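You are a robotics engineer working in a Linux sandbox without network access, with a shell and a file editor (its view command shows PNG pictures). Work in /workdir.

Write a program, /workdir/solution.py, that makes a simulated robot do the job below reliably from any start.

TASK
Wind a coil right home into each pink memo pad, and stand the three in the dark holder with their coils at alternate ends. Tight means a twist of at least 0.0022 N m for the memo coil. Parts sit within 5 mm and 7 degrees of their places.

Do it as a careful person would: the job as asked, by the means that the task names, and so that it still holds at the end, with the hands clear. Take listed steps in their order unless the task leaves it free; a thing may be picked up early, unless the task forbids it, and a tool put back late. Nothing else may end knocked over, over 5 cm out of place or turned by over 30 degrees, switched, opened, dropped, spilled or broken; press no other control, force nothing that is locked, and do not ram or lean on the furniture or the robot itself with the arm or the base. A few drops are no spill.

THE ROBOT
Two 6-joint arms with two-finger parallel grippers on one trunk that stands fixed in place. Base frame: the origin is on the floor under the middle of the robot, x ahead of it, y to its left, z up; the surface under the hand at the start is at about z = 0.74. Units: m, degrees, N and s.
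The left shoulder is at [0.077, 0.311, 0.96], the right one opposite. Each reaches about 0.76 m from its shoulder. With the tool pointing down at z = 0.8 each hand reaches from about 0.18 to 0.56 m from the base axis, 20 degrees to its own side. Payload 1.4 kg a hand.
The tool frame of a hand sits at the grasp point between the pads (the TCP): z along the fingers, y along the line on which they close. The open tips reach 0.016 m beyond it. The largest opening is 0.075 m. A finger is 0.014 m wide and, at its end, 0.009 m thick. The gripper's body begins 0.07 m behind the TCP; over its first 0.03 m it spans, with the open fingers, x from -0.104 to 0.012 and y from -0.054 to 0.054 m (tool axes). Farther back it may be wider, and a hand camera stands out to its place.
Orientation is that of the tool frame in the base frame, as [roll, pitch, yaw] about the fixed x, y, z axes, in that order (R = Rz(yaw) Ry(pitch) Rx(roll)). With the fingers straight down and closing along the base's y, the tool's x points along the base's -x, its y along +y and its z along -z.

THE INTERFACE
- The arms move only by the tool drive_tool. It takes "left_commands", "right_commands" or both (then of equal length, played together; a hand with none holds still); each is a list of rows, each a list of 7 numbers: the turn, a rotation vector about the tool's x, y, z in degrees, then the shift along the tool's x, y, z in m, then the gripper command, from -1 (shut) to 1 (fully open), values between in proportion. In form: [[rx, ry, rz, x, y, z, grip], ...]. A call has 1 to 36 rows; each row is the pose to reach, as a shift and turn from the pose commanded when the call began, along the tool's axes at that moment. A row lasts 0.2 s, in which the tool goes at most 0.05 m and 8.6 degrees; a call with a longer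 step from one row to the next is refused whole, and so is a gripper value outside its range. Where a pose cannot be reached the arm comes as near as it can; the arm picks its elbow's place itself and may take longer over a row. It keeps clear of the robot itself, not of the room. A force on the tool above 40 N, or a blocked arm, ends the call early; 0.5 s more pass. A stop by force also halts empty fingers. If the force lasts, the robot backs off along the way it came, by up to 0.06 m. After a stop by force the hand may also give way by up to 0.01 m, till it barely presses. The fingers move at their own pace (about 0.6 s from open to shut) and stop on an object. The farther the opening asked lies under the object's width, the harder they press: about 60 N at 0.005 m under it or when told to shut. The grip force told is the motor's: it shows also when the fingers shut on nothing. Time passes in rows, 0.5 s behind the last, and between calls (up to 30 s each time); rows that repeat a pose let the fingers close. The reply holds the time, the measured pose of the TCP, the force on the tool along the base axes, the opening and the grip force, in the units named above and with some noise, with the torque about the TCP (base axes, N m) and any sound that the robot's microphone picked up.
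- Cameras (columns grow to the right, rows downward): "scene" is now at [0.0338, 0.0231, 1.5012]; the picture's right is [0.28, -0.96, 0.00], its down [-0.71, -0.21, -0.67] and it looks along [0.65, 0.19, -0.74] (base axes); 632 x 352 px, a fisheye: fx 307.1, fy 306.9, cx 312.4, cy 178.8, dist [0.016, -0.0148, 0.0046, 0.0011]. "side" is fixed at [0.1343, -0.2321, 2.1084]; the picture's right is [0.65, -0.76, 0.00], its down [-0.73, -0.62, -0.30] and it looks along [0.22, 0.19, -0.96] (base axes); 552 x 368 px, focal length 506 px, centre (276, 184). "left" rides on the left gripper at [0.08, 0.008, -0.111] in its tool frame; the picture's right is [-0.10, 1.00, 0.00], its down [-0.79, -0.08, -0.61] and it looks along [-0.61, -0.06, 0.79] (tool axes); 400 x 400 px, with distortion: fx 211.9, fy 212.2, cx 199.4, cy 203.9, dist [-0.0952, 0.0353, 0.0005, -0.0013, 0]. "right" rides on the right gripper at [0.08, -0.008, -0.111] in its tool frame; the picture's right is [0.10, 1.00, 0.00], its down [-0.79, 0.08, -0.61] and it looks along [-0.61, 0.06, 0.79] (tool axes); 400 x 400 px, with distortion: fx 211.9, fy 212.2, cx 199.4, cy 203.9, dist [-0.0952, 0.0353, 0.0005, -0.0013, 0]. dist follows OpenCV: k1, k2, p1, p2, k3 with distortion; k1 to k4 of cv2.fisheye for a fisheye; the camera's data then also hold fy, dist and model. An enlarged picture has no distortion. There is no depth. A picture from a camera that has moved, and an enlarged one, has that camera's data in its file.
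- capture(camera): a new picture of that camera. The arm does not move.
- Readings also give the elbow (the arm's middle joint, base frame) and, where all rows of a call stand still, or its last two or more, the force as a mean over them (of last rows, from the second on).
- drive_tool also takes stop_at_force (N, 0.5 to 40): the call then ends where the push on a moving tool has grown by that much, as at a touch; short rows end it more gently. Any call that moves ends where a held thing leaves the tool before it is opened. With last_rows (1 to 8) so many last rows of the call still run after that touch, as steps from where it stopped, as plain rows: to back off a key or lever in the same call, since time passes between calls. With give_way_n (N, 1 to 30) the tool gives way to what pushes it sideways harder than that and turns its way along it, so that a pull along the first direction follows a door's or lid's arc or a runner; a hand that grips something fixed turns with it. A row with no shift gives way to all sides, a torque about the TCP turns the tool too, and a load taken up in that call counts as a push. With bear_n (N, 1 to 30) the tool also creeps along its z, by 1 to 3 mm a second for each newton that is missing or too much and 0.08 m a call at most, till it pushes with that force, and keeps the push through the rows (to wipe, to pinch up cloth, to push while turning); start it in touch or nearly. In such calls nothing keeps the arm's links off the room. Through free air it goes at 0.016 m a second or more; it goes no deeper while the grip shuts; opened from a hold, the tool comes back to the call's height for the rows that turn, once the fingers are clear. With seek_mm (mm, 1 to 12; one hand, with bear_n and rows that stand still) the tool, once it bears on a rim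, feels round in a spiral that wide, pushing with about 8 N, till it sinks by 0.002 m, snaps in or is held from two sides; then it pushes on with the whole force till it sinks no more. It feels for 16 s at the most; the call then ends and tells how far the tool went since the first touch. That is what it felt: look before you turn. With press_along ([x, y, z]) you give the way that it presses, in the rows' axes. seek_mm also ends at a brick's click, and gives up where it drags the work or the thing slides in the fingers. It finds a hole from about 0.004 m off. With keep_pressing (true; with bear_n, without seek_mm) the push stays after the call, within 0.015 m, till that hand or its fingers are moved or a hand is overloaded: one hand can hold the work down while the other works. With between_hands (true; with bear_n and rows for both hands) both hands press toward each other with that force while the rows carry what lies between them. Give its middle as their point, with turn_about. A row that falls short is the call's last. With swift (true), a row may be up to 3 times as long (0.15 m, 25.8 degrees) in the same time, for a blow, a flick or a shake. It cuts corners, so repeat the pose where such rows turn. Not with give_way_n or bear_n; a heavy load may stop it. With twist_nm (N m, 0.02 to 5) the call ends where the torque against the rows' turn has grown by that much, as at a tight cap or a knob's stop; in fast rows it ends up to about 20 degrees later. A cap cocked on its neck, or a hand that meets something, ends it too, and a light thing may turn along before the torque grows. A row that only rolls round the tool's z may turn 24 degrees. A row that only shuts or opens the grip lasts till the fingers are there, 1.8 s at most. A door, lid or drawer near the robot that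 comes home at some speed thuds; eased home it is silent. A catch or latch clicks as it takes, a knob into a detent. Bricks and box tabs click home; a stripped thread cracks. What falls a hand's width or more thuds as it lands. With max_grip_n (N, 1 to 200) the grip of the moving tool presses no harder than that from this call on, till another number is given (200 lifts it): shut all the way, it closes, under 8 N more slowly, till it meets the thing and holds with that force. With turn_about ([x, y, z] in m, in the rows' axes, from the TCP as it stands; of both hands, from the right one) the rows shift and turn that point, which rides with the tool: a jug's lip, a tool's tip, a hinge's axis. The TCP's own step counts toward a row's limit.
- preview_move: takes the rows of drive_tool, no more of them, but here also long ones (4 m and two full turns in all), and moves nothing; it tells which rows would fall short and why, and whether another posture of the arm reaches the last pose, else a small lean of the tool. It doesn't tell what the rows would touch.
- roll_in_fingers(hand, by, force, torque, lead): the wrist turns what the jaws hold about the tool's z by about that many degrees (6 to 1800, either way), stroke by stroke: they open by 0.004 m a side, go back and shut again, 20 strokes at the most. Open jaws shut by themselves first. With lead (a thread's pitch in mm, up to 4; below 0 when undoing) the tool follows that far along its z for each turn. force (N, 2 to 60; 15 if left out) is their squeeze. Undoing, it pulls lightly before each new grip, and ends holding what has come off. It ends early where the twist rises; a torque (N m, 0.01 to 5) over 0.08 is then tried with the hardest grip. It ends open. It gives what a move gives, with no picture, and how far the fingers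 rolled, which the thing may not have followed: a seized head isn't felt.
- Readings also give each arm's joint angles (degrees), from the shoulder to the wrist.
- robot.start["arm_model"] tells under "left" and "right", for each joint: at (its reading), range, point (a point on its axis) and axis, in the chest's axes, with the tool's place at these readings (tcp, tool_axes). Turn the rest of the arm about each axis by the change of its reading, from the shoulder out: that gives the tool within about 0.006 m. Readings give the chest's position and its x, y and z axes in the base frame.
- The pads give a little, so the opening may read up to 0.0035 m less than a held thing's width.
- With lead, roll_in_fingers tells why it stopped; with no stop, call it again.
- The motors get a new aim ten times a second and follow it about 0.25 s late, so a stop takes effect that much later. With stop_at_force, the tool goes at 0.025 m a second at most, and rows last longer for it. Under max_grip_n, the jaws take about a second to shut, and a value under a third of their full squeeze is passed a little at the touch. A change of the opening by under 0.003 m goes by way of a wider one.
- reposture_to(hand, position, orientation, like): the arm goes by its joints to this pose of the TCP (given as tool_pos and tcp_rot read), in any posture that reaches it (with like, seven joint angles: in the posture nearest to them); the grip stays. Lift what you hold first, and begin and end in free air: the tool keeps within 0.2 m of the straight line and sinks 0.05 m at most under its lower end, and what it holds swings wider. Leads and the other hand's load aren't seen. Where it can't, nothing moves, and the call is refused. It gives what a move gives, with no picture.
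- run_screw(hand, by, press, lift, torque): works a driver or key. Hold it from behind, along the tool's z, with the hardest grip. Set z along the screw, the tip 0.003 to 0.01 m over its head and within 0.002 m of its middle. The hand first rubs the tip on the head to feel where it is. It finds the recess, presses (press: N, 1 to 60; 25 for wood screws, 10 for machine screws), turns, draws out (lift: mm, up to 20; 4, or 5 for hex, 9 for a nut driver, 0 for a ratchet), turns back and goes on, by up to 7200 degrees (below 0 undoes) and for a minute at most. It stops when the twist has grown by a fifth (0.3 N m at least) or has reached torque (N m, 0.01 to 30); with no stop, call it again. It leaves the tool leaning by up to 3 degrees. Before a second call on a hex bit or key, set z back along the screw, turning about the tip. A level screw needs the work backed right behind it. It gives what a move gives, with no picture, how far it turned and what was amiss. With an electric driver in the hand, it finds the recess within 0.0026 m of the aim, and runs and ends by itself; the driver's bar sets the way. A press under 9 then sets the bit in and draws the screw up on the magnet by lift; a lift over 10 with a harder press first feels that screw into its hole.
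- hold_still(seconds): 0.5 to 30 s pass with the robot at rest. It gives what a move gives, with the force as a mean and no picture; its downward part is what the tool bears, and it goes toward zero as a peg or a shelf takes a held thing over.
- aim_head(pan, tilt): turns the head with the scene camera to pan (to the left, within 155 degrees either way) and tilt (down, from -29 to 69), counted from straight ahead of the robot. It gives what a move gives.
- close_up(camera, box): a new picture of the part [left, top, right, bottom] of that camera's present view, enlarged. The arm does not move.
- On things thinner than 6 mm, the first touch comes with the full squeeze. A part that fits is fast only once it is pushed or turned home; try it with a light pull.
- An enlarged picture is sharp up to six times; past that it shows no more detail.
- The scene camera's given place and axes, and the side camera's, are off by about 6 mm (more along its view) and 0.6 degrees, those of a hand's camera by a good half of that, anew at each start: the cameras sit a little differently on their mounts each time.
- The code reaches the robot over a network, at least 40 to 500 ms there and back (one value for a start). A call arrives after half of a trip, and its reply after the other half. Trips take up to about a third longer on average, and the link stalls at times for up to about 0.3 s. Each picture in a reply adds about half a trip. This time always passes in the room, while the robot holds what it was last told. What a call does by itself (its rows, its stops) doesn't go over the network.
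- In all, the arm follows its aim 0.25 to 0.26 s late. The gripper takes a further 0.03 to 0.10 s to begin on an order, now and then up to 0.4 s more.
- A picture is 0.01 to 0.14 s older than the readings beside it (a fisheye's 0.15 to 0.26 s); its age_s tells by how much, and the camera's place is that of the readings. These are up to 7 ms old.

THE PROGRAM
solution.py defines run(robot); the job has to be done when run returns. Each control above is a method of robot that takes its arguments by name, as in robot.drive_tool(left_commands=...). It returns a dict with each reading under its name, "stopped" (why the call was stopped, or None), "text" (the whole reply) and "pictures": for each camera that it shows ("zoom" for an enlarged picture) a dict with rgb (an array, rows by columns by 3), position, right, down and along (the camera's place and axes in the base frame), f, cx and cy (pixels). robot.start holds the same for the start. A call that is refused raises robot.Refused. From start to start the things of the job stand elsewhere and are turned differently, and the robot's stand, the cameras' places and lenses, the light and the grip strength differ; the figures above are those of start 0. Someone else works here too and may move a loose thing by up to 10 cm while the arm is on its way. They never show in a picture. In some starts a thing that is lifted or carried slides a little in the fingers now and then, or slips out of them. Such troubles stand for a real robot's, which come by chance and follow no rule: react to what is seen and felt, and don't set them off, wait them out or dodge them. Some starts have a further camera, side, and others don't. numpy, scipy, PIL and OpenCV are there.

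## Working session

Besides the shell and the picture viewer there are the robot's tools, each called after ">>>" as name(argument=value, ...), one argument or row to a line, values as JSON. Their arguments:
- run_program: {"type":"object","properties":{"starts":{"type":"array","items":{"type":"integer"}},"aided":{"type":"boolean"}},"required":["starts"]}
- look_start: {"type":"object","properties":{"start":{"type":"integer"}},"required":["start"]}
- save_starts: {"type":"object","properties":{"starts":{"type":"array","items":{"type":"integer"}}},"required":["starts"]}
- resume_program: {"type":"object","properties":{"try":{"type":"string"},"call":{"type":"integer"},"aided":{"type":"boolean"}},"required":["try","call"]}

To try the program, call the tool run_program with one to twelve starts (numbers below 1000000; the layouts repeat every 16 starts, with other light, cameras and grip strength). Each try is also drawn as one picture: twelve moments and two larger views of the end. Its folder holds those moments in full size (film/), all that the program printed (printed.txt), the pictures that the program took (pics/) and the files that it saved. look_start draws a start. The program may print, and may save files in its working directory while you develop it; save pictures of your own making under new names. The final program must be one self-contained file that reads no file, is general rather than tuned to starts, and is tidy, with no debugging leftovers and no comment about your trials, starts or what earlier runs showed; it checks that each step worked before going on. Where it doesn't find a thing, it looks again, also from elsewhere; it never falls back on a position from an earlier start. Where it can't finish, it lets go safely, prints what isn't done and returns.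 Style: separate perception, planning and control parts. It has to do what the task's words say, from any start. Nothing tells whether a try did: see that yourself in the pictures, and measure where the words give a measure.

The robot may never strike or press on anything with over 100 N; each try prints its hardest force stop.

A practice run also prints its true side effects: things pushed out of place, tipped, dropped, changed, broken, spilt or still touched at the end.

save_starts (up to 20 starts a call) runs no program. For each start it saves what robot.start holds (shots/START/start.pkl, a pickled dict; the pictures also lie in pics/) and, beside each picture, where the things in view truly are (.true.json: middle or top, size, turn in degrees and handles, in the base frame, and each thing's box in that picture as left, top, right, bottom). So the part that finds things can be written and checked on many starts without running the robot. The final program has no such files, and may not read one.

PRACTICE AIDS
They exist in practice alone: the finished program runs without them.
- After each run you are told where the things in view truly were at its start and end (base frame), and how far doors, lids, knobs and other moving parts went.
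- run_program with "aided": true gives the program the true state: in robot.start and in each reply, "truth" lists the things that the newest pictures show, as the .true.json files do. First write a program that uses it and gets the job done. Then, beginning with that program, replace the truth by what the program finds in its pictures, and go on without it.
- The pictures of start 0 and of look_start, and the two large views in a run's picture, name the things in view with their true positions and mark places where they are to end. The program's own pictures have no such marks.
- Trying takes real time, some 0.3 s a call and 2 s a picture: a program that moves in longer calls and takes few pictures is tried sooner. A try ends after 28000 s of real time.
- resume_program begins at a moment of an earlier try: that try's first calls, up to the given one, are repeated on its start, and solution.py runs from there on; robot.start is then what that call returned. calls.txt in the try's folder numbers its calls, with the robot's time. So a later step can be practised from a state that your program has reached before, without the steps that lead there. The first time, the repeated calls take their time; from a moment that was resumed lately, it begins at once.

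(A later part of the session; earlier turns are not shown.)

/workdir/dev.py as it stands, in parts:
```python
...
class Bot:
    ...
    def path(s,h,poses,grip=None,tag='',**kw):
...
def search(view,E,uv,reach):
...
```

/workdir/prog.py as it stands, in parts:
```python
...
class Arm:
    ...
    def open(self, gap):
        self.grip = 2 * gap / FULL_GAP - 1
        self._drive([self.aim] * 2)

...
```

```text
   observe right 184 296 deg [ 0.05 -0.04  0.02] mm [0.07 0.18 0.18]
      marks [(23, 34), (74, 95), (29, 29)]
   pad 126 158 sd [0.13 0.44 0.08 0.22 0.05 0.23]
   see pad 2 deg [ 0.06 -0.19 -0.03] mm [ 0.35  0.06 -0.19]
      drive right 9 deg [0.2  0.06 0.12] mm [-0.41  0.1  -1.31] [0.0, 0.1, -1.2] 0.0076 
      #480 capture {'camera': 'right'}
      #481 close_up {'camera': 'right', 'box': [95, 88, 291, 285]}
        truth  pad [0.51, -0.204, 0.781] y0.0 t0 f0.752;  pad [0.516, -0.171, 0.782] y180.0 t1 f0.752;  pad [0.512, -0.136, 0.781] y0.0 t0 f0.752; coil [0.466, -0.204, 0.792] y-69.0 t0 f0.754; coil [0.559, -0.171, 0.794] y110.0 t1 f0.756; coil [0.468, -0.135, 0.792] y-70.0 t0 f0.754
   observe right 169 265 deg [-0.05 -0.03 -0.12] mm [ 0.22 -0.52  0.16]
      marks [(15, 22), (63, 85), (22, 23)]
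   pad 99 130 sd [0.17 0.5  0.09 0.75 0.08 0.57]
   see pad 2 deg [-0.01  0.02  0.02] mm [-0.43  0.    0.32]
   low [-0.59  0.45  1.72]
      drive right 4 deg [0.2  0.06 0.12] mm [-0.   -0.    0.99] [0.8, -0.3, 1.8] 0.0076 
   down [-0.93  0.9   0.12]
      drive right 2 deg [0.2  0.06 0.12] mm [-0.   -0.1   1.09] [0.9, -0.1, 0.1] 0.0219 
      drive right 11 deg [0.01 0.1  0.  ] mm [-0.39 -0.55 -1.85] [0.0, -1.0, -0.4] 0.0219 
      #485 capture {'camera': 'right'}
      #486 close_up {'camera': 'right', 'box': [113, 67, 276, 230]}
        truth  pad [0.51, -0.204, 0.781] y0.0 t0 f0.752;  pad [0.516, -0.171, 0.781] y180.0 t0 f0.752;  pad [0.512, -0.136, 0.781] y0.0 t0 f0.752; coil [0.466, -0.204, 0.792] y-69.0 t0 f0.754; coil [0.56, -0.171, 0.792] y110.0 t0 f0.754; coil [0.468, -0.135, 0.792] y-70.0 t0 f0.754
   observe right 278 393 deg [ 0.07  0.08 -0.01] mm [-0.18  0.29 -0.2 ]
      marks [(34, 55), (82, 87), (27, 35)]
   pad 141 177 sd [0.16 0.28 0.06 0.31 0.15 0.2 ]
   see pad 2 deg [-0.25  0.61  0.03] mm [ 0.55  0.56 -0.08]
   in slot deg [ 0.12 -0.03  0.02] mm [ 1.49 -0.33  0.04]
      drive right 17 deg [-0.11 -0.   -0.18] mm [0.66 0.77 0.41] [-0.1, 0.0, -0.2] 0.0219 
calls 488 real 879 s

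start 4: the program ran to its end; ended at 1074 s after 422 calls; force stops 0; side effects: none; picture: runs/018_start4/film.png
truly, at the start (base frame, m): punched memo pad middle [0.515, 0.025, 0.781], turned 0.0 degrees; punched memo pad middle [0.515, 0.08, 0.781], turned 0.0 degrees; punched memo pad middle [0.515, 0.135, 0.781], turned 0.0 degrees; memo coil middle [0.475, 0.25, 0.79], turned -90.0 degrees; memo coil middle [0.525, 0.25, 0.79], turned -90.0 degrees; memo coil middle [0.575, 0.25, 0.79], turned -90.0 degrees
truly, at the end (base frame, m): punched memo pad middle [0.513, -0.254, 0.781], turned 0.0 degrees; punched memo pad middle [0.517, -0.22, 0.781], turned -180.0 degrees; punched memo pad middle [0.513, -0.186, 0.781], turned 0.0 degrees; memo coil middle [0.469, -0.254, 0.792], turned -69.0 degrees; memo coil middle [0.561, -0.22, 0.792], turned 111.0 degrees; memo coil middle [0.469, -0.186, 0.792], turned -70.0 degrees
5 1.47] [-0.4, 0.1, -0.2] 0.0079 
   entry [-6.   -0.01 13.37]
      #412 capture {'camera': 'right'}
      #413 close_up {'camera': 'right', 'box': [105, 83, 307, 285]}
        truth  pad [0.513, -0.254, 0.781] y0.0 t0 f0.752;  pad [0.521, -0.22, 0.794] y-180.0 t0 f0.765;  pad [0.513, -0.186, 0.781] y0.0 t0 f0.752; coil [0.469, -0.254, 0.792] y-69.0 t0 f0.754; coil [0.565, -0.22, 0.806] y111.0 t0 f0.768; coil [0.469, -0.186, 0.792] y-70.0 t0 f0.754
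   observe right 193 275 deg [ 0.04 -0.03 -0.01] mm [-0.06  0.7   0.32]
      marks [(45, 62), (75, 87), (27, 27)]
   pad 145 176 sd [0.11 0.32 0.09 0.2  0.06 0.21]
   see pad 2 deg [ 0.01 -0.21  0.03] mm [ 0.19  0.03 -0.03]
      drive right 8 deg [0.19 0.29 0.04] mm [-0.54 -0.05 -1.01] [0.7, -0.9, 0.3] 0.0079 
      #415 capture {'camera': 'right'}
      #416 close_up {'camera': 'right', 'box': [104, 83, 306, 285]}
        truth  pad [0.513, -0.254, 0.781] y0.0 t0 f0.752;  pad [0.516, -0.221, 0.781] y-180.0 t0 f0.752;  pad [0.513, -0.186, 0.781] y0.0 t0 f0.752; coil [0.469, -0.254, 0.792] y-69.0 t0 f0.754; coil [0.56, -0.221, 0.792] y111.0 t0 f0.754; coil [0.469, -0.186, 0.792] y-70.0 t0 f0.754
   observe right 195 298 deg [-0.03 -0.05 -0.04] mm [ 0.31  0.   -0.08]
      marks [(35, 35), (65, 78), (27, 27)]
   pad 119 140 sd [0.18 0.38 0.08 0.55 0.1  0.46]
   see pad 2 deg [ 0.02 -0.1  -0.08] mm [ 0.24  0.02 -0.05]
   low [-1.32  0.35  0.27]
      drive right 4 deg [0.19 0.19 0.04] mm [-0.07  0.14  0.87] [-1.1, -0.5, -0.3] 0.0079 
   down [-2.08  0.6  -0.07]
      drive right 2 deg [0.19 0.19 0.04] mm [-0.07  0.64  0.57] [0.6, -0.1, -0.1] 0.0222 
      drive right 11 deg [-0.   0.1  0. ] mm [ 0.22 -0.09 -1.22] [-0.4, -0.4, 0.3] 0.0222 
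      #420 capture {'camera': 'right'}
      #421 close_up {'camera': 'right', 'box': [119, 62, 284, 228]}
        truth  pad [0.513, -0.254, 0.781] y0.0 t0 f0.752;  pad [0.517, -0.22, 0.781] y-180.0 t0 f0.752;  pad [0.513, -0.186, 0.781] y0.0 t0 f0.752; coil [0.469, -0.254, 0.792] y-69.0 t0 f0.754; coil [0.561, -0.22, 0.792] y111.0 t0 f0.754; coil [0.469, -0.186, 0.792] y-70.0 t0 f0.754
   observe right 287 402 deg [ 0.01  0.07 -0.08] mm [-0.13 -0.27 -0.03]
      marks [(69, 77), (84, 89), (64, 64)]
   pad 215 230 sd [0.15 0.25 0.06 0.26 0.15 0.19]
   see pad 2 deg [-0.2   0.15 -0.06] mm [-0.05  0.5   0.09]
   in slot deg [-0.03 -0.05  0.15] mm [ 2.02 -0.12  0.02]
      drive right 15 deg [ 0.14  0.   -0.3 ] mm [ 1.21  1.54 -0.95] [0.1, -0.8, 0.4] 0.0222 
calls 423 real 799 s

start 5: the program ran to its end; ended at 914 s after 313 calls; force stops 0; side effects: none; picture: runs/018_start5/film.png
truly, at the start (base frame, m): punched memo pad middle [0.515, 0.025, 0.781], turned 0.0 degrees; punched memo pad middle [0.515, 0.08, 0.781], turned 0.0 degrees; punched memo pad middle [0.515, 0.135, 0.781], turned 0.0 degrees; memo coil middle [0.475, 0.25, 0.79], turned -90.0 degrees; memo coil middle [0.525, 0.25, 0.79], turned -90.0 degrees; memo coil middle [0.575, 0.25, 0.79], turned -90.0 degrees
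truly, at the end (base frame, m): punched memo pad middle [0.513, 0.025, 0.781], turned 0.0 degrees; punched memo pad middle [0.512, 0.08, 0.781], turned -1.0 degrees; punched memo pad middle [0.515, 0.135, 0.781], turned -1.0 degrees; memo coil middle [0.469, 0.025, 0.792], turned -70.0 degrees; memo coil middle [0.468, 0.081, 0.792], turned -70.0 degrees; memo coil middle [0.471, 0.136, 0.792], turned -71.0 degrees; leaflet middle [0.766, -0.096, 0.873], turned -85.0 degrees
0.3 ] mm [0.44 0.87 1.65] [-1.5, 1.1, 0.3] 0.0144 
      drive left 2 deg [ 0.   -0.13  0.2 ] mm [0.44 0.77 1.55] [-1.0, 0.5, 0.3] 0.028 
      #306 capture {'camera': 'left'}
      #307 close_up {'camera': 'left', 'box': [160, 111, 262, 212]}
        truth  pad [0.513, 0.025, 0.781] y0.0 t0 f0.752;  pad [0.512, 0.08, 0.781] y-1.0 t0 f0.752;  pad [0.515, 0.135, 0.781] y-1.0 t0 f0.752; coil [0.469, 0.025, 0.792] y-70.0 t0 f0.754; coil [0.468, 0.081, 0.792] y-70.0 t0 f0.754; coil [0.471, 0.136, 0.792] y-71.0 t0 f0.754
   observe left 317 355 deg [-0.03 -0.05 -0.06] mm [ 0.18 -0.05  0.37]
      marks [(38, 48), (32, 37)]
   pad 70 85 sd [0.15 0.23 0.19 0.17 0.17 0.19]
   see pad 3 deg [0.08 0.12 0.13] mm [ 0.25  0.12 -0.  ]
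   coil 76 83 0.8
   see coil 3 deg [ 0.02 -0.15  0.  ] mm [-0.   -0.   -0.07]
   coil on thread deg [ -0.02   0.08 -39.68] mm [-0.11  0.01  1.53]
   wind -57 -61 220
      drive left 4 deg [-0.    0.24  0.03] mm [ 0.24  1.05 -1.05] [-0.3, 1.0, -0.8] 0.028 
      drive left 21 deg [-0.04 -0.17 -0.08] mm [0.17 0.57 0.56] [-1.2, -0.9, 0.0] 0.028 
take pad 1 right [ 0.    0.    0.04 -0.   25.    0.  ]
      drive right 2 deg [-0.05  0.22 -0.06] mm [-0.27  0.31  0.75] [1.2, -0.7, -0.6] 0.0286 
      drive right 21 deg [-1.18  1.49  0.02] mm [-5.1  -1.99 -7.24] [2.3, 2.0, 0.3] 0.0286 
      #312 capture {'camera': 'right'}
      #313 close_up {'camera': 'right', 'box': [127, 34, 289, 196]}
        truth  pad [0.513, 0.025, 0.781] y0.0 t0 f0.752;  pad [0.512, 0.08, 0.781] y-1.0 t0 f0.752;  pad [0.515, 0.135, 0.781] y-1.0 t0 f0.752; coil [0.469, 0.025, 0.792] y-70.0 t0 f0.754; coil [0.468, 0.081, 0.792] y-70.0 t0 f0.754; coil [0.471, 0.136, 0.792] y-71.0 t0 f0.754
   observe right 14 446 deg [-0.51  0.4   0.1 ] mm [-1.27  0.28 -3.08]
      marks [(8, 107), (13, 95), (1, 27)]
   pad 18 229 sd [0.18 0.24 0.16 0.23 0.2  0.2 ]
Traceback (most recent call last):
  File "solution.py", line 1441, in run
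    try: _run(p)
         ~~~~^^^
  File "solution.py", line 1389, in run
    Job(robot).run()
    ~~~~~~~~~~~~~~^^
  File "solution.py", line 1384, in run
    self.move_pad(f"pad {number}", HOLDER_SLOTS[number - 1])
    ~~~~~~~~~~~~~^^^^^^^^^^^^^^^^^^^^^^^^^^^^^^^^^^^^^^^^^^^
  File "solution.py", line 1372, in move_pad
    self.take_pad(right, pad, goal)
    ~~~~~~~~~~~~~^^^^^^^^^^^^^^^^^^
  File "solution.py", line 1278, in take_pad
    raise Trouble(f"{pad} is not where it stood")
<run_path>.Trouble: pad 1 is not where it stood

calls 314 real 664 s

start 6: the program ran to its end; ended at 1067 s after 461 calls; force stops 0; side effects: none; picture: runs/018_start6/film.png
truly, at the start (base frame, m): punched memo pad middle [0.515, 0.025, 0.781], turned 0.0 degrees; punched memo pad middle [0.515, 0.08, 0.781], turned 0.0 degrees; punched memo pad middle [0.515, 0.135, 0.781], turned 0.0 degrees; memo coil middle [0.475, 0.25, 0.79], turned -90.0 degrees; memo coil middle [0.525, 0.25, 0.79], turned -90.0 degrees; memo coil middle [0.575, 0.25, 0.79], turned -90.0 degrees
truly, at the end (base frame, m): punched memo pad middle [0.514, -0.254, 0.781], turned 0.0 degrees; punched memo pad middle [0.518, -0.221, 0.781], turned 180.0 degrees; punched memo pad middle [0.512, -0.186, 0.781], turned 0.0 degrees; memo coil middle [0.47, -0.254, 0.792], turned -70.0 degrees; memo coil middle [0.562, -0.221, 0.792], turned 109.0 degrees; memo coil middle [0.468, -0.186, 0.792], turned -70.0 degrees
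1.26  1.46] [0.2, 0.4, -0.3] 0.008 
   entry [-5.61 -1.01 12.95]
      #451 capture {'camera': 'right'}
      #452 close_up {'camera': 'right', 'box': [103, 88, 302, 288]}
        truth  pad [0.514, -0.254, 0.781] y0.0 t0 f0.752;  pad [0.521, -0.221, 0.794] y180.0 t0 f0.764;  pad [0.512, -0.186, 0.781] y0.0 t0 f0.752; coil [0.47, -0.254, 0.792] y-70.0 t0 f0.754; coil [0.565, -0.221, 0.805] y109.0 t0 f0.767; coil [0.468, -0.186, 0.792] y-70.0 t0 f0.754
   observe right 161 273 deg [ 0.08 -0.03 -0.05] mm [ 0.12 -0.17  0.45]
      marks [(38, 58), (73, 95), (35, 36)]
   pad 143 189 sd [0.11 0.39 0.09 0.22 0.06 0.22]
   see pad 2 deg [-0.01  0.13 -0.15] mm [ 0.06 -0.04  0.09]
      drive right 8 deg [ 0.32 -0.02  0.15] mm [ 0.94  0.98 -0.08] [-0.1, 0.2, 0.8] 0.008 
      #454 capture {'camera': 'right'}
      #455 close_up {'camera': 'right', 'box': [101, 89, 300, 288]}
        truth  pad [0.514, -0.254, 0.781] y0.0 t0 f0.752;  pad [0.517, -0.221, 0.782] y180.0 t0 f0.753;  pad [0.512, -0.186, 0.781] y0.0 t0 f0.752; coil [0.47, -0.254, 0.792] y-70.0 t0 f0.754; coil [0.561, -0.221, 0.793] y109.0 t0 f0.755; coil [0.468, -0.186, 0.792] y-70.0 t0 f0.754
   observe right 162 286 deg [ 0.05 -0.   -0.04] mm [ 0.05 -0.06  0.23]
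      marks [(33, 34), (59, 88), (33, 34)]
   pad 125 156 sd [0.17 0.38 0.09 0.6  0.09 0.43]
   see pad 2 deg [-0.03 -0.11  0.  ] mm [-0.05  0.05  0.04]
   low [-2.56  0.5   1.29]
      drive right 4 deg [ 0.31 -0.12  0.15] mm [0.51 0.77 1.5 ] [0.9, 0.5, 3.8] 0.008 
   down [-2.28  0.62  0.22]
      drive right 2 deg [-0.08  0.    0.27] mm [0.11 0.97 0.3 ] [0.0, -0.9, 0.4] 0.0218 
      drive right 11 deg [ 0.01  0.1  -0.1 ] mm [-0.46 -0.42 -2.34] [-0.1, 0.4, 0.4] 0.0218 
      #459 capture {'camera': 'right'}
      #460 close_up {'camera': 'right', 'box': [118, 69, 283, 234]}
        truth  pad [0.514, -0.254, 0.781] y0.0 t0 f0.752;  pad [0.518, -0.221, 0.781] y180.0 t0 f0.752;  pad [0.512, -0.186, 0.781] y0.0 t0 f0.752; coil [0.47, -0.254, 0.792] y-70.0 t0 f0.754; coil [0.562, -0.221, 0.792] y109.0 t0 f0.754; coil [0.468, -0.186, 0.792] y-70.0 t0 f0.754
   observe right 279 399 deg [ 0.04  0.13 -0.04] mm [-0.31 -0.14 -0.11]
      marks [(62, 71), (81, 91), (73, 76)]
   pad 213 238 sd [0.15 0.26 0.06 0.26 0.14 0.19]
   see pad 2 deg [-0.23  0.36  0.12] mm [ 0.83  0.23 -0.2 ]
   in slot deg [ 0.04  0.   -0.04] mm [ 3.11 -0.39  0.02]
      drive right 15 deg [ 0.05 -0.07 -0.29] mm [ 0.37  0.02 -2.01] [0.1, -0.2, 0.2] 0.0218 
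calls 462 real 796 s

start 7: the program ran to its end; ended at 1092 s after 489 calls; force stops 0; side effects: none; picture: runs/018_start7/film.png
truly, at the start (base frame, m): punched memo pad middle [0.515, 0.025, 0.781], turned 0.0 degrees; punched memo pad middle [0.515, 0.08, 0.781], turned 0.0 degrees; punched memo pad middle [0.515, 0.135, 0.781], turned 0.0 degrees; memo coil middle [0.475, 0.25, 0.79], turned -90.0 degrees; memo coil middle [0.525, 0.25, 0.79], turned -90.0 degrees; memo coil middle [0.575, 0.25, 0.79], turned -90.0 degrees
truly, at the end (base frame, m): punched memo pad middle [0.514, -0.254, 0.781], turned 0.0 degrees; punched memo pad middle [0.517, -0.22, 0.781], turned 180.0 degrees; punched memo pad middle [0.513, -0.186, 0.781], turned 0.0 degrees; memo coil middle [0.47, -0.253, 0.792], turned -70.0 degrees; memo coil middle [0.561, -0.221, 0.792], turned 109.0 degrees; memo coil middle [0.469, -0.185, 0.792], turned -69.0 degrees
8  0.88  0.53] [0.1, 0.1, -0.5] 0.0078 
   entry [-6.71 -0.14 13.17]
      #479 capture {'camera': 'right'}
      #480 close_up {'camera': 'right', 'box': [111, 91, 299, 278]}
        truth  pad [0.514, -0.254, 0.781] y0.0 t0 f0.752;  pad [0.52, -0.22, 0.798] y180.0 t2 f0.768;  pad [0.513, -0.186, 0.781] y0.0 t0 f0.752; coil [0.47, -0.253, 0.792] y-70.0 t0 f0.754; coil [0.563, -0.221, 0.811] y109.0 t2 f0.773; coil [0.469, -0.185, 0.792] y-69.0 t0 f0.754
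   observe right 184 286 deg [ 0.08 -0.05  0.03] mm [ 0.17  0.63 -0.02]
      marks [(37, 60), (74, 88), (10, 16)]
   pad 119 164 sd [0.11 0.41 0.12 0.23 0.08 0.32]
   see pad 2 deg [ 0.12 -0.21  0.15] mm [ 0.31  0.26 -0.26]
      drive right 8 deg [ 0.08  0.15 -0.04] mm [-0.07  1.15 -0.12] [1.3, 0.9, -0.2] 0.0078 
      #482 capture {'camera': 'right'}
      #483 close_up {'camera': 'right', 'box': [111, 91, 298, 279]}
        truth  pad [0.514, -0.254, 0.781] y0.0 t0 f0.752;  pad [0.515, -0.221, 0.787] y180.0 t2 f0.757;  pad [0.513, -0.186, 0.781] y0.0 t0 f0.752; coil [0.47, -0.253, 0.792] y-70.0 t0 f0.754; coil [0.559, -0.221, 0.8] y109.0 t2 f0.762; coil [0.469, -0.185, 0.792] y-69.0 t0 f0.754
   observe right 179 307 deg [ 0.05  0.02 -0.03] mm [ 0.17 -0.04 -0.11]
      marks [(30, 35), (65, 80), (12, 16)]
   pad 101 131 sd [0.16 0.48 0.14 0.64 0.12 0.6 ]
   see pad 2 deg [-0.09  0.58  0.08] mm [-1.79 -0.27  1.16]
   low [-0.99  0.19  3.01]
      drive right 5 deg [ 0.08  0.15 -0.04] mm [-0.39  0.64  1.1 ] [0.0, -0.3, 0.7] 0.0078 
   down [-0.7   0.77 -0.59]
      drive right 2 deg [ 0.18  0.15 -0.12] mm [-0.59  0.14  0.8 ] [-0.1, -0.6, 0.9] 0.0219 
      drive right 11 deg [-0.   0.1  0.1] mm [-0.64  0.82 -1.63] [0.0, 0.0, -0.2] 0.0219 
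      #487 capture {'camera': 'right'}
      #488 close_up {'camera': 'right', 'box': [122, 67, 281, 227]}
        truth  pad [0.514, -0.254, 0.781] y0.0 t0 f0.752;  pad [0.517, -0.22, 0.781] y180.0 t0 f0.752;  pad [0.513, -0.186, 0.781] y0.0 t0 f0.752; coil [0.47, -0.253, 0.792] y-70.0 t0 f0.754; coil [0.561, -0.221, 0.792] y109.0 t0 f0.754; coil [0.469, -0.185, 0.792] y-69.0 t0 f0.754
   observe right 279 391 deg [-0.    0.04  0.01] mm [-0.15 -0.08  0.23]
      marks [(70, 79), (84, 89), (73, 73)]
   pad 222 241 sd [0.16 0.25 0.06 0.25 0.16 0.19]
   see pad 2 deg [-0.25  0.08 -0.23] mm [1.71 0.43 0.6 ]
   in slot deg [-0.04  0.05 -0.23] mm [ 2.43 -0.33  0.01]
      drive right 15 deg [ 0.08 -0.15 -0.07] mm [0.83 1.92 0.39] [0.2, -0.4, 0.0] 0.0219 
calls 490 real 848 s

start 8: the program ran to its end; ended at 1077 s after 452 calls; force stops 0; side effects: none; picture: runs/018_start8/film.png
truly, at the start (base frame, m): punched memo pad middle [0.515, 0.025, 0.781], turned 0.0 degrees; punched memo pad middle [0.515, 0.08, 0.781], turned 0.0 degrees; punched memo pad middle [0.515, 0.135, 0.781], turned 0.0 degrees; memo coil middle [0.475, 0.25, 0.79], turned -90.0 degrees; memo coil middle [0.525, 0.25, 0.79], turned -90.0 degrees; memo coil middle [0.575, 0.25, 0.79], turned -90.0 degrees
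truly, at the end (base frame, m): punched memo pad middle [0.515, -0.254, 0.781], turned 0.0 degrees; punched memo pad middle [0.517, -0.22, 0.781], turned 180.0 degrees; punched memo pad middle [0.51, -0.186, 0.781], turned 0.0 degrees; memo coil middle [0.471, -0.254, 0.792], turned -70.0 degrees; memo coil middle [0.561, -0.22, 0.792], turned 116.0 degrees; memo coil middle [0.466, -0.186, 0.792], turned -66.0 degrees
15] mm [0.26 0.52 1.65] [-0.1, 0.5, 0.1] 0.0079 
   entry [-5.97  0.66 14.62]
      #442 capture {'camera': 'right'}
      #443 close_up {'camera': 'right', 'box': [104, 89, 299, 284]}
        truth  pad [0.515, -0.254, 0.781] y0.0 t0 f0.752;  pad [0.521, -0.22, 0.796] y-180.0 t0 f0.767;  pad [0.51, -0.186, 0.781] y0.0 t0 f0.752; coil [0.471, -0.254, 0.792] y-70.0 t0 f0.754; coil [0.565, -0.22, 0.808] y116.0 t0 f0.77; coil [0.466, -0.186, 0.792] y-66.0 t0 f0.754
   observe right 181 282 deg [ 0.14 -0.05  0.02] mm [ 0.22 -0.26  0.24]
      marks [(34, 59), (72, 92), (26, 26)]
   pad 132 177 sd [0.11 0.39 0.09 0.21 0.07 0.21]
   see pad 2 deg [0.05 0.04 0.15] mm [ 0.07  0.08 -0.06]
      drive right 9 deg [0.07 0.07 0.27] mm [ 0.08  1.68 -0.32] [0.4, 0.2, -0.8] 0.0079 
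      #445 capture {'camera': 'right'}
      #446 close_up {'camera': 'right', 'box': [105, 90, 299, 284]}
        truth  pad [0.515, -0.254, 0.781] y0.0 t0 f0.752;  pad [0.516, -0.221, 0.781] y-180.0 t0 f0.752;  pad [0.51, -0.186, 0.781] y0.0 t0 f0.752; coil [0.471, -0.254, 0.792] y-70.0 t0 f0.754; coil [0.56, -0.221, 0.793] y116.0 t0 f0.755; coil [0.466, -0.186, 0.792] y-66.0 t0 f0.754
   observe right 178 290 deg [ 0.03 -0.04 -0.19] mm [ 0.32 -0.57  0.07]
      marks [(28, 34), (63, 83), (31, 32)]
   pad 122 149 sd [0.16 0.39 0.08 0.59 0.09 0.45]
   see pad 2 deg [-0.08 -0.02  0.02] mm [-0.38 -0.14  0.3 ]
   low [-1.08  0.53  1.03]
      drive right 4 deg [0.07 0.07 0.17] mm [-0.16  0.88  1.61] [1.1, 1.1, 5.2] 0.0079 
   down [-1.21  1.41 -0.18]
      drive right 2 deg [0.07 0.07 0.17] mm [-0.16  0.98  1.61] [0.3, -0.5, -0.5] 0.022 
      drive right 11 deg [-0.09  0.1   0.08] mm [-0.28  0.64 -2.86] [-0.1, -0.4, -0.2] 0.022 
      #450 capture {'camera': 'right'}
      #451 close_up {'camera': 'right', 'box': [117, 68, 280, 231]}
        truth  pad [0.515, -0.254, 0.781] y0.0 t0 f0.752;  pad [0.517, -0.22, 0.781] y180.0 t0 f0.752;  pad [0.51, -0.186, 0.781] y0.0 t0 f0.752; coil [0.471, -0.254, 0.792] y-70.0 t0 f0.754; coil [0.561, -0.22, 0.792] y116.0 t0 f0.754; coil [0.466, -0.186, 0.792] y-66.0 t0 f0.754
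   observe right 257 383 deg [ 0.05  0.11 -0.17] mm [-0.21 -0.53  0.23]
      marks [(70, 97), (82, 90), (69, 71)]
   pad 217 258 sd [0.13 0.26 0.06 0.26 0.13 0.19]
   see pad 2 deg [-0.12 -0.13 -0.06] mm [1.56 1.54 0.25]
   in slot deg [-0.   -0.01  0.01] mm [2.77 0.13 0.07]
      drive right 15 deg [-0.02 -0.03 -0.18] mm [ 0.42 -0.66 -0.55] [-0.3, -0.4, 0.0] 0.022 
calls 453 real 819 s

start 9: the program ran to its end; ended at 1086 s after 485 calls; force stops 0; side effects: none; picture: runs/018_start9/film.png
truly, at the start (base frame, m): punched memo pad middle [0.515, 0.025, 0.781], turned 0.0 degrees; punched memo pad middle [0.515, 0.08, 0.781], turned 0.0 degrees; punched memo pad middle [0.515, 0.135, 0.781], turned 0.0 degrees; memo coil middle [0.475, 0.25, 0.79], turned -90.0 degrees; memo coil middle [0.525, 0.25, 0.79], turned -90.0 degrees; memo coil middle [0.575, 0.25, 0.79], turned -90.0 degrees
truly, at the end (base frame, m): punched memo pad middle [0.513, -0.253, 0.781], turned 0.0 degrees; punched memo pad middle [0.516, -0.22, 0.781], turned -180.0 degrees; punched memo pad middle [0.514, -0.186, 0.781], turned 0.0 degrees; memo coil middle [0.469, -0.253, 0.792], turned -69.0 degrees; memo coil middle [0.56, -0.219, 0.792], turned 110.0 degrees; memo coil middle [0.47, -0.185, 0.792], turned -31.0 degrees
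 mm [ 0.03 -1.16  0.96] [-0.4, 0.5, 0.5] 0.0079 
   entry [-6.45  0.45 13.42]
      #475 capture {'camera': 'right'}
      #476 close_up {'camera': 'right', 'box': [98, 84, 301, 287]}
        truth  pad [0.513, -0.253, 0.781] y0.0 t0 f0.752;  pad [0.521, -0.22, 0.795] y-180.0 t0 f0.766;  pad [0.514, -0.186, 0.781] y0.0 t0 f0.752; coil [0.469, -0.253, 0.792] y-69.0 t0 f0.754; coil [0.565, -0.22, 0.807] y110.0 t1 f0.769; coil [0.47, -0.185, 0.792] y-31.0 t0 f0.754
   observe right 192 289 deg [ 0.05 -0.04 -0.14] mm [ 0.18 -0.58  0.47]
      marks [(34, 60), (69, 95), (33, 33)]
   pad 134 188 sd [0.11 0.37 0.12 0.22 0.09 0.2 ]
   see pad 2 deg [0.06 0.26 0.02] mm [0.02 0.04 0.03]
      drive right 8 deg [-0.15  0.16 -0.01] mm [-0.71 -0.76 -0.51] [1.0, 1.0, -0.3] 0.0079 
      #478 capture {'camera': 'right'}
      #479 close_up {'camera': 'right', 'box': [99, 84, 302, 287]}
        truth  pad [0.513, -0.253, 0.781] y0.0 t0 f0.752;  pad [0.515, -0.22, 0.783] y-180.0 t0 f0.753;  pad [0.514, -0.186, 0.781] y0.0 t0 f0.752; coil [0.469, -0.253, 0.792] y-69.0 t0 f0.754; coil [0.559, -0.219, 0.794] y111.0 t0 f0.756; coil [0.47, -0.185, 0.792] y-31.0 t0 f0.754
   observe right 177 271 deg [ 0.   -0.05 -0.16] mm [ 0.32 -0.5   0.16]
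      marks [(30, 51), (62, 86), (33, 33)]
   pad 122 170 sd [0.16 0.39 0.1  0.53 0.09 0.4 ]
   see pad 2 deg [-0.03 -0.25 -0.08] mm [ 0.15 -0.05 -0.05]
   low [-0.76 -0.17  1.49]
      drive right 4 deg [-0.14 -0.04 -0.01] mm [-0.44 -0.66  1.18] [0.7, -0.7, 1.1] 0.0079 
   down [-1.58 -0.23 -0.42]
      drive right 2 deg [-0.14 -0.04  0.09] mm [-0.54 -0.56  0.38] [-1.3, -0.5, -1.2] 0.0217 
      drive right 11 deg [-0.   0.  -0.1] mm [ 0.87 -0.72 -1.78] [0.7, 0.3, 0.0] 0.0217 
      #483 capture {'camera': 'right'}
      #484 close_up {'camera': 'right', 'box': [117, 62, 285, 230]}
        truth  pad [0.513, -0.253, 0.781] y0.0 t0 f0.752;  pad [0.516, -0.22, 0.781] y-180.0 t0 f0.752;  pad [0.514, -0.186, 0.781] y0.0 t0 f0.752; coil [0.469, -0.253, 0.792] y-69.0 t0 f0.754; coil [0.56, -0.219, 0.792] y110.0 t0 f0.754; coil [0.47, -0.185, 0.792] y-31.0 t0 f0.754
   observe right 300 388 deg [0.03 0.08 0.03] mm [-0.3   0.25  0.1 ]
      marks [(65, 89), (83, 87), (67, 68)]
   pad 212 244 sd [0.13 0.26 0.05 0.25 0.13 0.19]
   see pad 2 deg [0.09 0.34 0.13] mm [-0.26  0.19  0.42]
   in slot deg [-0.    0.05  0.29] mm [1.33 0.42 0.  ]
      drive right 16 deg [-0.09 -0.26 -0.38] mm [ 0.98  0.73 -0.8 ] [0.9, 0.1, 0.2] 0.0217 
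calls 486 real 829 s

start 10: the program ran to its end; ended at 1188 s after 444 calls; force stops 0; side effects: none; picture: runs/018_start10/film.png
truly, at the start (base frame, m): punched memo pad middle [0.465, 0.125, 0.781], turned 0.0 degrees; punched memo pad middle [0.465, 0.18, 0.781], turned 0.0 degrees; punched memo pad middle [0.465, 0.235, 0.781], turned 0.0 degrees; memo coil middle [0.425, 0.35, 0.79], turned -90.0 degrees; memo coil middle [0.475, 0.35, 0.79], turned -90.0 degrees; memo coil middle [0.525, 0.35, 0.79], turned -90.0 degrees
truly, at the end (base frame, m): punched memo pad middle [0.462, -0.154, 0.781], turned 0.0 degrees; punched memo pad middle [0.466, -0.12, 0.781], turned -180.0 degrees; punched memo pad middle [0.464, -0.087, 0.781], turned 0.0 degrees; memo coil middle [0.418, -0.154, 0.792], turned -70.0 degrees; memo coil middle [0.51, -0.12, 0.792], turned 111.0 degrees; memo coil middle [0.42, -0.087, 0.792], turned -70.0 degrees
-0.66  0.6 ] [-0.7, -0.8, 0.1] 0.0076 
   entry [-6.12  0.03 11.91]
      #434 capture {'camera': 'right'}
      #435 close_up {'camera': 'right', 'box': [101, 84, 300, 282]}
        truth  pad [0.462, -0.154, 0.781] y0.0 t0 f0.752;  pad [0.47, -0.12, 0.793] y-180.0 t0 f0.764;  pad [0.464, -0.087, 0.781] y0.0 t0 f0.752; coil [0.418, -0.154, 0.792] y-70.0 t0 f0.754; coil [0.514, -0.12, 0.805] y110.0 t0 f0.767; coil [0.42, -0.087, 0.792] y-70.0 t0 f0.754
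   observe right 182 275 deg [ 0.05 -0.01 -0.11] mm [ 0.39 -0.51  0.12]
      marks [(36, 58), (67, 87), (20, 21)]
   pad 120 166 sd [0.1  0.39 0.09 0.22 0.06 0.24]
   see pad 2 deg [-0.03 -0.01 -0.14] mm [ 0.25 -0.1  -0.09]
      drive right 7 deg [-0.13 -0.03  0.35] mm [ 0.81 -0.42 -0.31] [-0.2, -0.4, 0.3] 0.0076 
      #437 capture {'camera': 'right'}
      #438 close_up {'camera': 'right', 'box': [102, 84, 300, 282]}
        truth  pad [0.462, -0.154, 0.781] y0.0 t0 f0.752;  pad [0.466, -0.12, 0.783] y-180.0 t0 f0.754;  pad [0.464, -0.087, 0.781] y0.0 t0 f0.752; coil [0.418, -0.154, 0.792] y-70.0 t0 f0.754; coil [0.51, -0.12, 0.795] y111.0 t0 f0.757; coil [0.42, -0.087, 0.792] y-70.0 t0 f0.754
   observe right 185 292 deg [ 0.03 -0.04 -0.11] mm [ 0.6  -0.85  0.17]
      marks [(28, 34), (65, 81), (23, 23)]
   pad 112 138 sd [0.17 0.45 0.1  0.59 0.1  0.55]
   see pad 2 deg [-0.04 -0.11 -0.01] mm [-0.05 -0.08  0.07]
   low [-1.8   0.46  2.38]
      drive right 5 deg [-0.13 -0.03  0.35] mm [-0.21 -0.52  1.48] [0.6, -0.5, 2.1] 0.0076 
   down [-1.07  0.41 -0.14]
      drive right 2 deg [-0.13 -0.03  0.05] mm [-0.41 -0.82  1.08] [-0.6, -0.8, 0.7] 0.0219 
      drive right 11 deg [ 0.   0.1 -0. ] mm [-0.18  0.49 -1.27] [1.3, 0.1, -0.6] 0.0219 
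      #442 capture {'camera': 'right'}
      #443 close_up {'camera': 'right', 'box': [118, 64, 282, 228]}
        truth  pad [0.462, -0.154, 0.781] y0.0 t0 f0.752;  pad [0.466, -0.12, 0.781] y-180.0 t0 f0.752;  pad [0.464, -0.087, 0.781] y0.0 t0 f0.752; coil [0.418, -0.154, 0.792] y-70.0 t0 f0.754; coil [0.51, -0.12, 0.792] y111.0 t0 f0.754; coil [0.42, -0.087, 0.792] y-70.0 t0 f0.754
   observe right 288 408 deg [ 0.01  0.04 -0.06] mm [-0.12 -0.04  0.14]
      marks [(53, 73), (81, 86), (67, 68)]
   pad 196 227 sd [0.15 0.27 0.06 0.25 0.15 0.19]
   see pad 2 deg [0.13 0.08 0.16] mm [-0.4   0.08  0.1 ]
   in slot deg [0.   0.1  0.36] mm [ 0.68 -0.31 -0.04]
      drive right 17 deg [ 0.05 -0.   -0.09] mm [ 0.7  -0.04 -0.97] [-0.5, 0.1, -0.2] 0.0219 
calls 445 real 843 s

start 11: the program ran to its end; ended at 981 s after 421 calls; force stops 0; side effects: none; picture: runs/018_start11/film.png
truly, at the start (base frame, m): punched memo pad middle [0.515, 0.025, 0.781], turned 0.0 degrees; punched memo pad middle [0.515, 0.08, 0.781], turned 0.0 degrees; punched memo pad middle [0.515, 0.135, 0.781], turned 0.0 degrees; memo coil middle [0.475, 0.25, 0.79], turned -90.0 degrees; memo coil middle [0.525, 0.25, 0.79], turned -90.0 degrees; memo coil middle [0.575, 0.25, 0.79], turned -90.0 degrees
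truly, at the end (base frame, m): punched memo pad middle [0.513, -0.254, 0.781], turned 0.0 degrees; punched memo pad middle [0.513, 0.08, 0.781], turned 0.0 degrees; punched memo pad middle [0.351, 0.022, 0.769], turned -59.0 degrees; memo coil middle [0.469, -0.254, 0.792], turned -69.0 degrees; memo coil middle [0.469, 0.08, 0.792], turned -70.0 degrees; memo coil middle [0.329, 0.06, 0.78], turned -129.0 degrees
ive left 2 deg [1.73 1.28 0.63] mm [-5.18  6.6   8.84] [-1.8, 2.8, 19.6] 0.0072 
      settle [-0.17 -0.65  0.29] [-1.2   0.31  0.39]
      drive left 2 deg [ 0.01 -0.11 -0.08] mm [-0.33  0.61 -0.45] [-2.1, 2.0, 17.8] 0.0072 
      settle [-0.08 -0.15  0.19] [-1.12  0.28  0.08]
      drive left 2 deg [ 0.01 -0.11 -0.08] mm [-0.63  1.16 -0.69] [-1.5, 2.3, 17.9] 0.0072 
      settle [-0.08 -0.15  0.19] [-1.    0.25 -0.04]
      drive left 2 deg [ 0.18 -0.   -0.08] mm [-1.09  1.45 -0.91] [-2.3, 2.5, 18.6] 0.0072 
      settle [-0.08 -0.35  0.19] [-0.81  0.49 -0.18]
      drive left 2 deg [ 0.3   0.19 -0.1 ] mm [-1.37  1.75 -1.42] [-2.3, 2.5, 17.8] 0.0072 
      drive left 6 deg [0.12 0.1  0.19] mm [-0.14  0.53  2.02] [-2.4, 1.8, 24.8] 0.0073 
      drive left 2 deg [-1.44 -1.18 -0.35] mm [ 4.96 -4.87 -8.28] [-1.2, 0.9, 0.5] 0.022 
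      drive left 9 deg [-1.66 -1.32 -0.43] mm [ 4.16 -4.76 -9.31] [-0.2, 0.1, 0.3] 0.022 
      #419 capture {'camera': 'left'}
      #420 close_up {'camera': 'left', 'box': [88, 30, 265, 208]}
        truth  pad [0.513, -0.254, 0.781] y0.0 t0 f0.752;  pad [0.513, 0.08, 0.781] y0.0 t0 f0.752;  pad [0.351, 0.022, 0.769] y-59.0 t0 f0.74; coil [0.469, -0.254, 0.792] y-69.0 t0 f0.754; coil [0.469, 0.08, 0.792] y-70.0 t0 f0.754; coil [0.329, 0.06, 0.78] y-129.0 t0 f0.742
   observe left 133 169 deg [0.2  0.04 0.14] mm [-0.39  1.04 -0.42]
      marks [(48, 106), (66, 95), (64, 66)]
   pad 171 267 sd [0.13 0.11 0.07 0.14 0.12 0.3 ]
   see pad 3 deg [-0.19  0.15  0.43] mm [ 0.01  0.32 -0.05]
      drive left 20 deg [-1.62 -1.59 -0.73] mm [  4.71   0.43 -24.7 ] [-0.3, -0.3, 0.1] 0.022 
Traceback (most recent call last):
  File "solution.py", line 1441, in run
    try: _run(p)
         ~~~~^^^
  File "solution.py", line 1389, in run
    Job(robot).run()
    ~~~~~~~~~~~~~~^^
  File "solution.py", line 1384, in run
    self.move_pad(f"pad {number}", HOLDER_SLOTS[number - 1])
    ~~~~~~~~~~~~~^^^^^^^^^^^^^^^^^^^^^^^^^^^^^^^^^^^^^^^^^^^
  File "solution.py", line 1371, in move_pad
    self.park(left)
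    ~~~~~~~~~^^^^^^
  File "solution.py", line 1137, in park
    self.travel(arm, self.planner.parking(arm.hand))
    ~~~~~~~~~~~^^^^^^^^^^^^^^^^^^^^^^^^^^^^^^^^^^^^^
  File "solution.py", line 1134, in travel
    arm.go(rise, drop, goal)
    ~~~~~~^^^^^^^^^^^^^^^^^^
  File "solution.py", line 1077, in go
    raise Trouble(f"the {self.hand} arm was stopped: {stopped}")
<run_path>.Trouble: the left arm was stopped: it fell short

calls 422 real 792 s
```

```bash
cd /workdir; cat > ev.py <<'EOF'
import sys,re
# compact view of a log: ev.py RUN from_pattern nlines
import os
p=f'runs/{sys.argv[1]}/log.txt'
if not os.path.exists(p): p=f'runs/{sys.argv[1]}/printed.txt'
L=open(p).read().splitlines()
pat=sys.argv[2]; n=int(sys.argv[3]); skip=sys.argv[4].split(',') if len(sys.argv)>4 else []
i=[k for k,l in enumerate(L) if re.search(pat,l)][0]
out=[l for l in L[i:] if not any(s in l for s in skip+['capture'])]
print("\n".join(re.sub(r'\s+',' ',l)[:260] for l in out[:n]))
EOF
python3 ev.py 018_start2 "take pad 2 left" 30 marks,settle; echo; python3 ev.py 018_start11 "take pad 3 left" 24 marks,settle; echo; grep -h -E "^bind|wind" runs/018_start9/printed.txt | tr '\n' ';'; grep -l SOUND runs/018*/printed.txt
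```

```text
take pad 2 left [ 0. 0. 0.04 -0. 10. 0. ]
 drive left 2 deg [-0.1 -0.29 0.14] mm [0.87 0.44 0.51] [-0.7, -0.2, 0.6] 0.028 
 drive left 19 deg [ 0.14 0.23 -0.15] mm [-1.27 -0.31 -3.04] [-2.2, 1.2, -0.3] 0.028 
 #446 close_up {'camera': 'left', 'box': [105, 48, 262, 205]}
 truth pad [0.513, -0.254, 0.781] y0.0 t0 f0.752; pad [0.507, 0.08, 0.781] y-1.0 t0 f0.752; pad [0.513, -0.186, 0.781] y0.0 t0 f0.752; coil [0.469, -0.254, 0.792] y-64.0 t0 f0.754; coil [0.463, 0.08, 0.792] y-65.0 t0 f0.754; coil [0.469, -0.186, 0.792] y-70.0 
 observe left 356 406 deg [ 0.04 -0.06 -0. ] mm [ 0.37 0.35 -0.34]
 pad 170 264 sd [0.18 0.11 0.07 0.14 0.18 0.17]
 see pad 2 deg [-0.4 -0.08 0.24] mm [ 0.06 -0.09 0.01]
 drive left 12 deg [ 0.01 0.01 -0.08] mm [-0.05 -0.82 2.68] [-0.8, -0.2, -0.7] 0.028 
 drive left 2 deg [ 0.01 0.01 -0.08] mm [-0.33 -1.52 3.21] [-0.3, -0.2, -0.2] 0.028 
 drive left 2 deg [0.01 0.01 0.02] mm [-0.54 -1.57 2.95] [-0.2, -0.2, 1.3] 0.028 
 drive left 2 deg [0.11 0.02 0.04] mm [-0.84 -0.97 0.75] [0.1, -0.2, 0.2] 0.0078 
 drive left 7 deg [ 0.21 0.03 -0.24] mm [ 0.63 -2.2 0.82] [-0.7, 0.8, -1.2] 0.0068 
 drive left 20 deg [-0.02 0.03 0.11] mm [ 1.02 -0.11 1.67] [-0.4, 0.5, -0.3] 0.0068 
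 drive left 8 deg [0.08 0.05 0.01] mm [0.19 0.22 1.44] [-0.3, -0.8, 0.5] 0.0068 
 #455 close_up {'camera': 'left', 'box': [84, 66, 275, 257]}
 truth pad [0.513, -0.254, 0.781] y0.0 t0 f0.752; pad [0.352, 0.023, 0.77] y-79.0 t0 f0.741; pad [0.513, -0.186, 0.781] y0.0 t0 f0.752; coil [0.469, -0.254, 0.792] y-64.0 t0 f0.754; coil [0.343, 0.067, 0.781] y-142.0 t0 f0.743; coil [0.469, -0.186, 0.792] y-70
 observe left 63 64 deg [ 0.11 -0.12 0.15] mm [ 0.56 1.39 -0.14]
 pad 86 203 sd [0.1 0.28 0.15 0.26 0.13 0.66]
 see pad 2 deg [0.11 0.54 1.69] mm [0.58 0.72 1.54]
 drive left 2 deg [ 0.34 -0.14 0.62] mm [0.45 0.48 3.31] [0.4, 0.6, 4.1] 0.0068 
 drive left 2 deg [ 0.62 -0.34 0.74] mm [0.36 1.99 5.31] [-0.5, 0.3, 9.3] 0.0068 
 drive left 2 deg [ 0.96 -0.52 0.79] mm [1.12 3.87 7.02] [-0.3, 1.0, 12.6] 0.0068 
 drive left 2 deg [ 1.3 -0.73 0.74] mm [1.11 4.8 8.24] [-0.1, -0.8, 17.6] 0.0068 
 drive left 2 deg [ 1.77 -0.59 0.73] mm [1.68 5.88 9.34] [-0.9, 2.7, 18.8] 0.0068 
 drive left 2 deg [ 1.98 -0.53 0.73] mm [ 1.42 6.89 10.32] [0.2, -0.9, 21.2] 0.0068 
 drive left 2 deg [0.37 0.1 0. ] mm [-0.06 0.76 0.98] [-1.5, 2.3, 20.9] 0.0068 
 drive left 2 deg [ 0.63 0.07 -0.08] mm [-0.6 1.33 1.88] [-1.1, 2.0, 24.3] 0.0068 
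 drive left 2 deg [ 0.47 -0.18 -0.04] mm [-0.6 2.45 2.62] [-0.6, 0.9, 25.5] 0.0068 
 drive left 2 deg [ 0.4 -0.3 -0.02] mm [-0.95 3.28 3.11] [-1.7, 1.9, 27.0] 0.0068 

take pad 3 left [ 0. 0. 0.04 -0. 10. 0. ]
 drive left 2 deg [-0.14 -0.09 -0.18] mm [-0.48 0.99 -1.52] [0.1, 0.5, 0.6] 0.0275 
 drive left 17 deg [-0.23 -0.12 -0.07] mm [0.5 0.3 1.61] [0.6, -1.0, 0.0] 0.0275 
 #397 close_up {'camera': 'left', 'box': [112, 53, 263, 204]}
 truth pad [0.513, -0.254, 0.781] y0.0 t0 f0.752; pad [0.513, 0.08, 0.781] y0.0 t0 f0.752; pad [0.508, 0.135, 0.781] y-1.0 t0 f0.752; coil [0.469, -0.254, 0.792] y-69.0 t0 f0.754; coil [0.469, 0.08, 0.792] y-70.0 t0 f0.754; coil [0.464, 0.136, 0.792] y-71.0 t0
 observe left 392 480 deg [ 0.03 -0.08 -0.02] mm [-0.19 -0.67 -0.05]
 pad 173 255 sd [0.14 0.1 0.07 0.13 0.14 0.17]
 see pad 3 deg [ 0.12 -0.02 0.18] mm [0.19 0.03 0.04]
 drive left 12 deg [-0.31 -0.07 -0.17] mm [-0.65 -0.19 0.95] [-0.3, -0.8, 0.5] 0.0275 
 drive left 2 deg [-0.22 0.03 -0.15] mm [-1. 0.41 -0.09] [-1.4, 1.0, -0.4] 0.0275 
 drive left 2 deg [-0.21 -0.07 0.15] mm [-0.2 -0.29 0.51] [1.1, 1.2, 0.5] 0.0073 
 drive left 7 deg [-0.22 0.13 0.15] mm [-1.07 0.34 -1.73] [0.3, -0.2, -0.2] 0.0073 
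 drive left 17 deg [-0.19 -0.23 0.54] mm [ 0.51 -0.04 0.04] [-1.7, 0.0, -0.4] 0.0072 
 drive left 8 deg [-0.02 -0.12 0.24] mm [-0.43 0.6 3.08] [0.6, 0.8, 8.2] 0.0072 
 #405 close_up {'camera': 'left', 'box': [95, 73, 277, 255]}
 truth pad [0.513, -0.254, 0.781] y0.0 t0 f0.752; pad [0.513, 0.08, 0.781] y0.0 t0 f0.752; pad [0.35, 0.023, 0.769] y-59.0 t0 f0.74; coil [0.469, -0.254, 0.792] y-69.0 t0 f0.754; coil [0.469, 0.08, 0.792] y-70.0 t0 f0.754; coil [0.328, 0.06, 0.78] y-128.0 t0 f
 observe left 123 147 deg [ 0.19 -0.2 0.1 ] mm [-0.56 1.1 -0.27]
 pad 103 227 sd [0.12 0.14 0.12 0.16 0.09 0.34]
 see pad 3 deg [-0.52 0.17 0.59] mm [-0.39 -0.07 0.2 ]
 drive left 2 deg [0.26 0.17 0.58] mm [-1.76 1.78 5.72] [-1.3, 2.0, 13.0] 0.0072 
 drive left 2 deg [0.3 0.3 0.65] mm [-2.81 3.05 8.03] [-1.0, 0.6, 18.4] 0.0072 
 drive left 2 deg [0.56 0.46 0.65] mm [-3.68 4.01 8.92] [-1.7, 1.2, 18.3] 0.0072 
 drive left 2 deg [1.04 0.86 0.63] mm [-4. 5.11 9.19] [-2.1, 1.3, 18.9] 0.0072 
 drive left 2 deg [1.32 1.03 0.63] mm [-4.31 6.33 8.98] [-1.1, 1.1, 19.9] 0.0072 

bind coil 1 pad 1 (15, 40, -110);   wind 2396 2237 150;   wind 2237 2087 150;   wind 2087 1937 150;   wind 1937 1796 150;   wind 1796 1646 150;   wind 1646 1496 150;   wind 1496 1344 150;   wind 1344 1194 150;   wind 1194 1044 150;   wind 1044 868 150;   wind 868 718 150;   wind 718 568 150;   wind 568 434 150;   wind 434 284 150;   wind 284 119 150;   wind 119 -8 150;   wind -8 0 150;bind coil 2 pad 2 (15, 70, -130);   wind 2402 2185 200;   wind 2185 1985 200;   wind 1985 1785 200;   wind 1785 1576 200;   wind 1576 1376 200;   wind 1376 1176 200;   wind 1176 955 200;   wind 955 755 200;   wind 755 555 200;   wind 555 330 200;   wind 330 109 200;   wind 109 2 200;bind coil 3 pad 3 (15, 90, -130);   wind 2420 2156 220;   wind 2156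 1936 220;   wind 1936 1716 220;   wind 1716 1502 220;   wind 1502 1282 220;   wind 1282 1062 220;   wind 1062 828 220;   wind 828 608 220;   wind 608 388 220;   wind 388 166 220;   wind 166 18 220;
```

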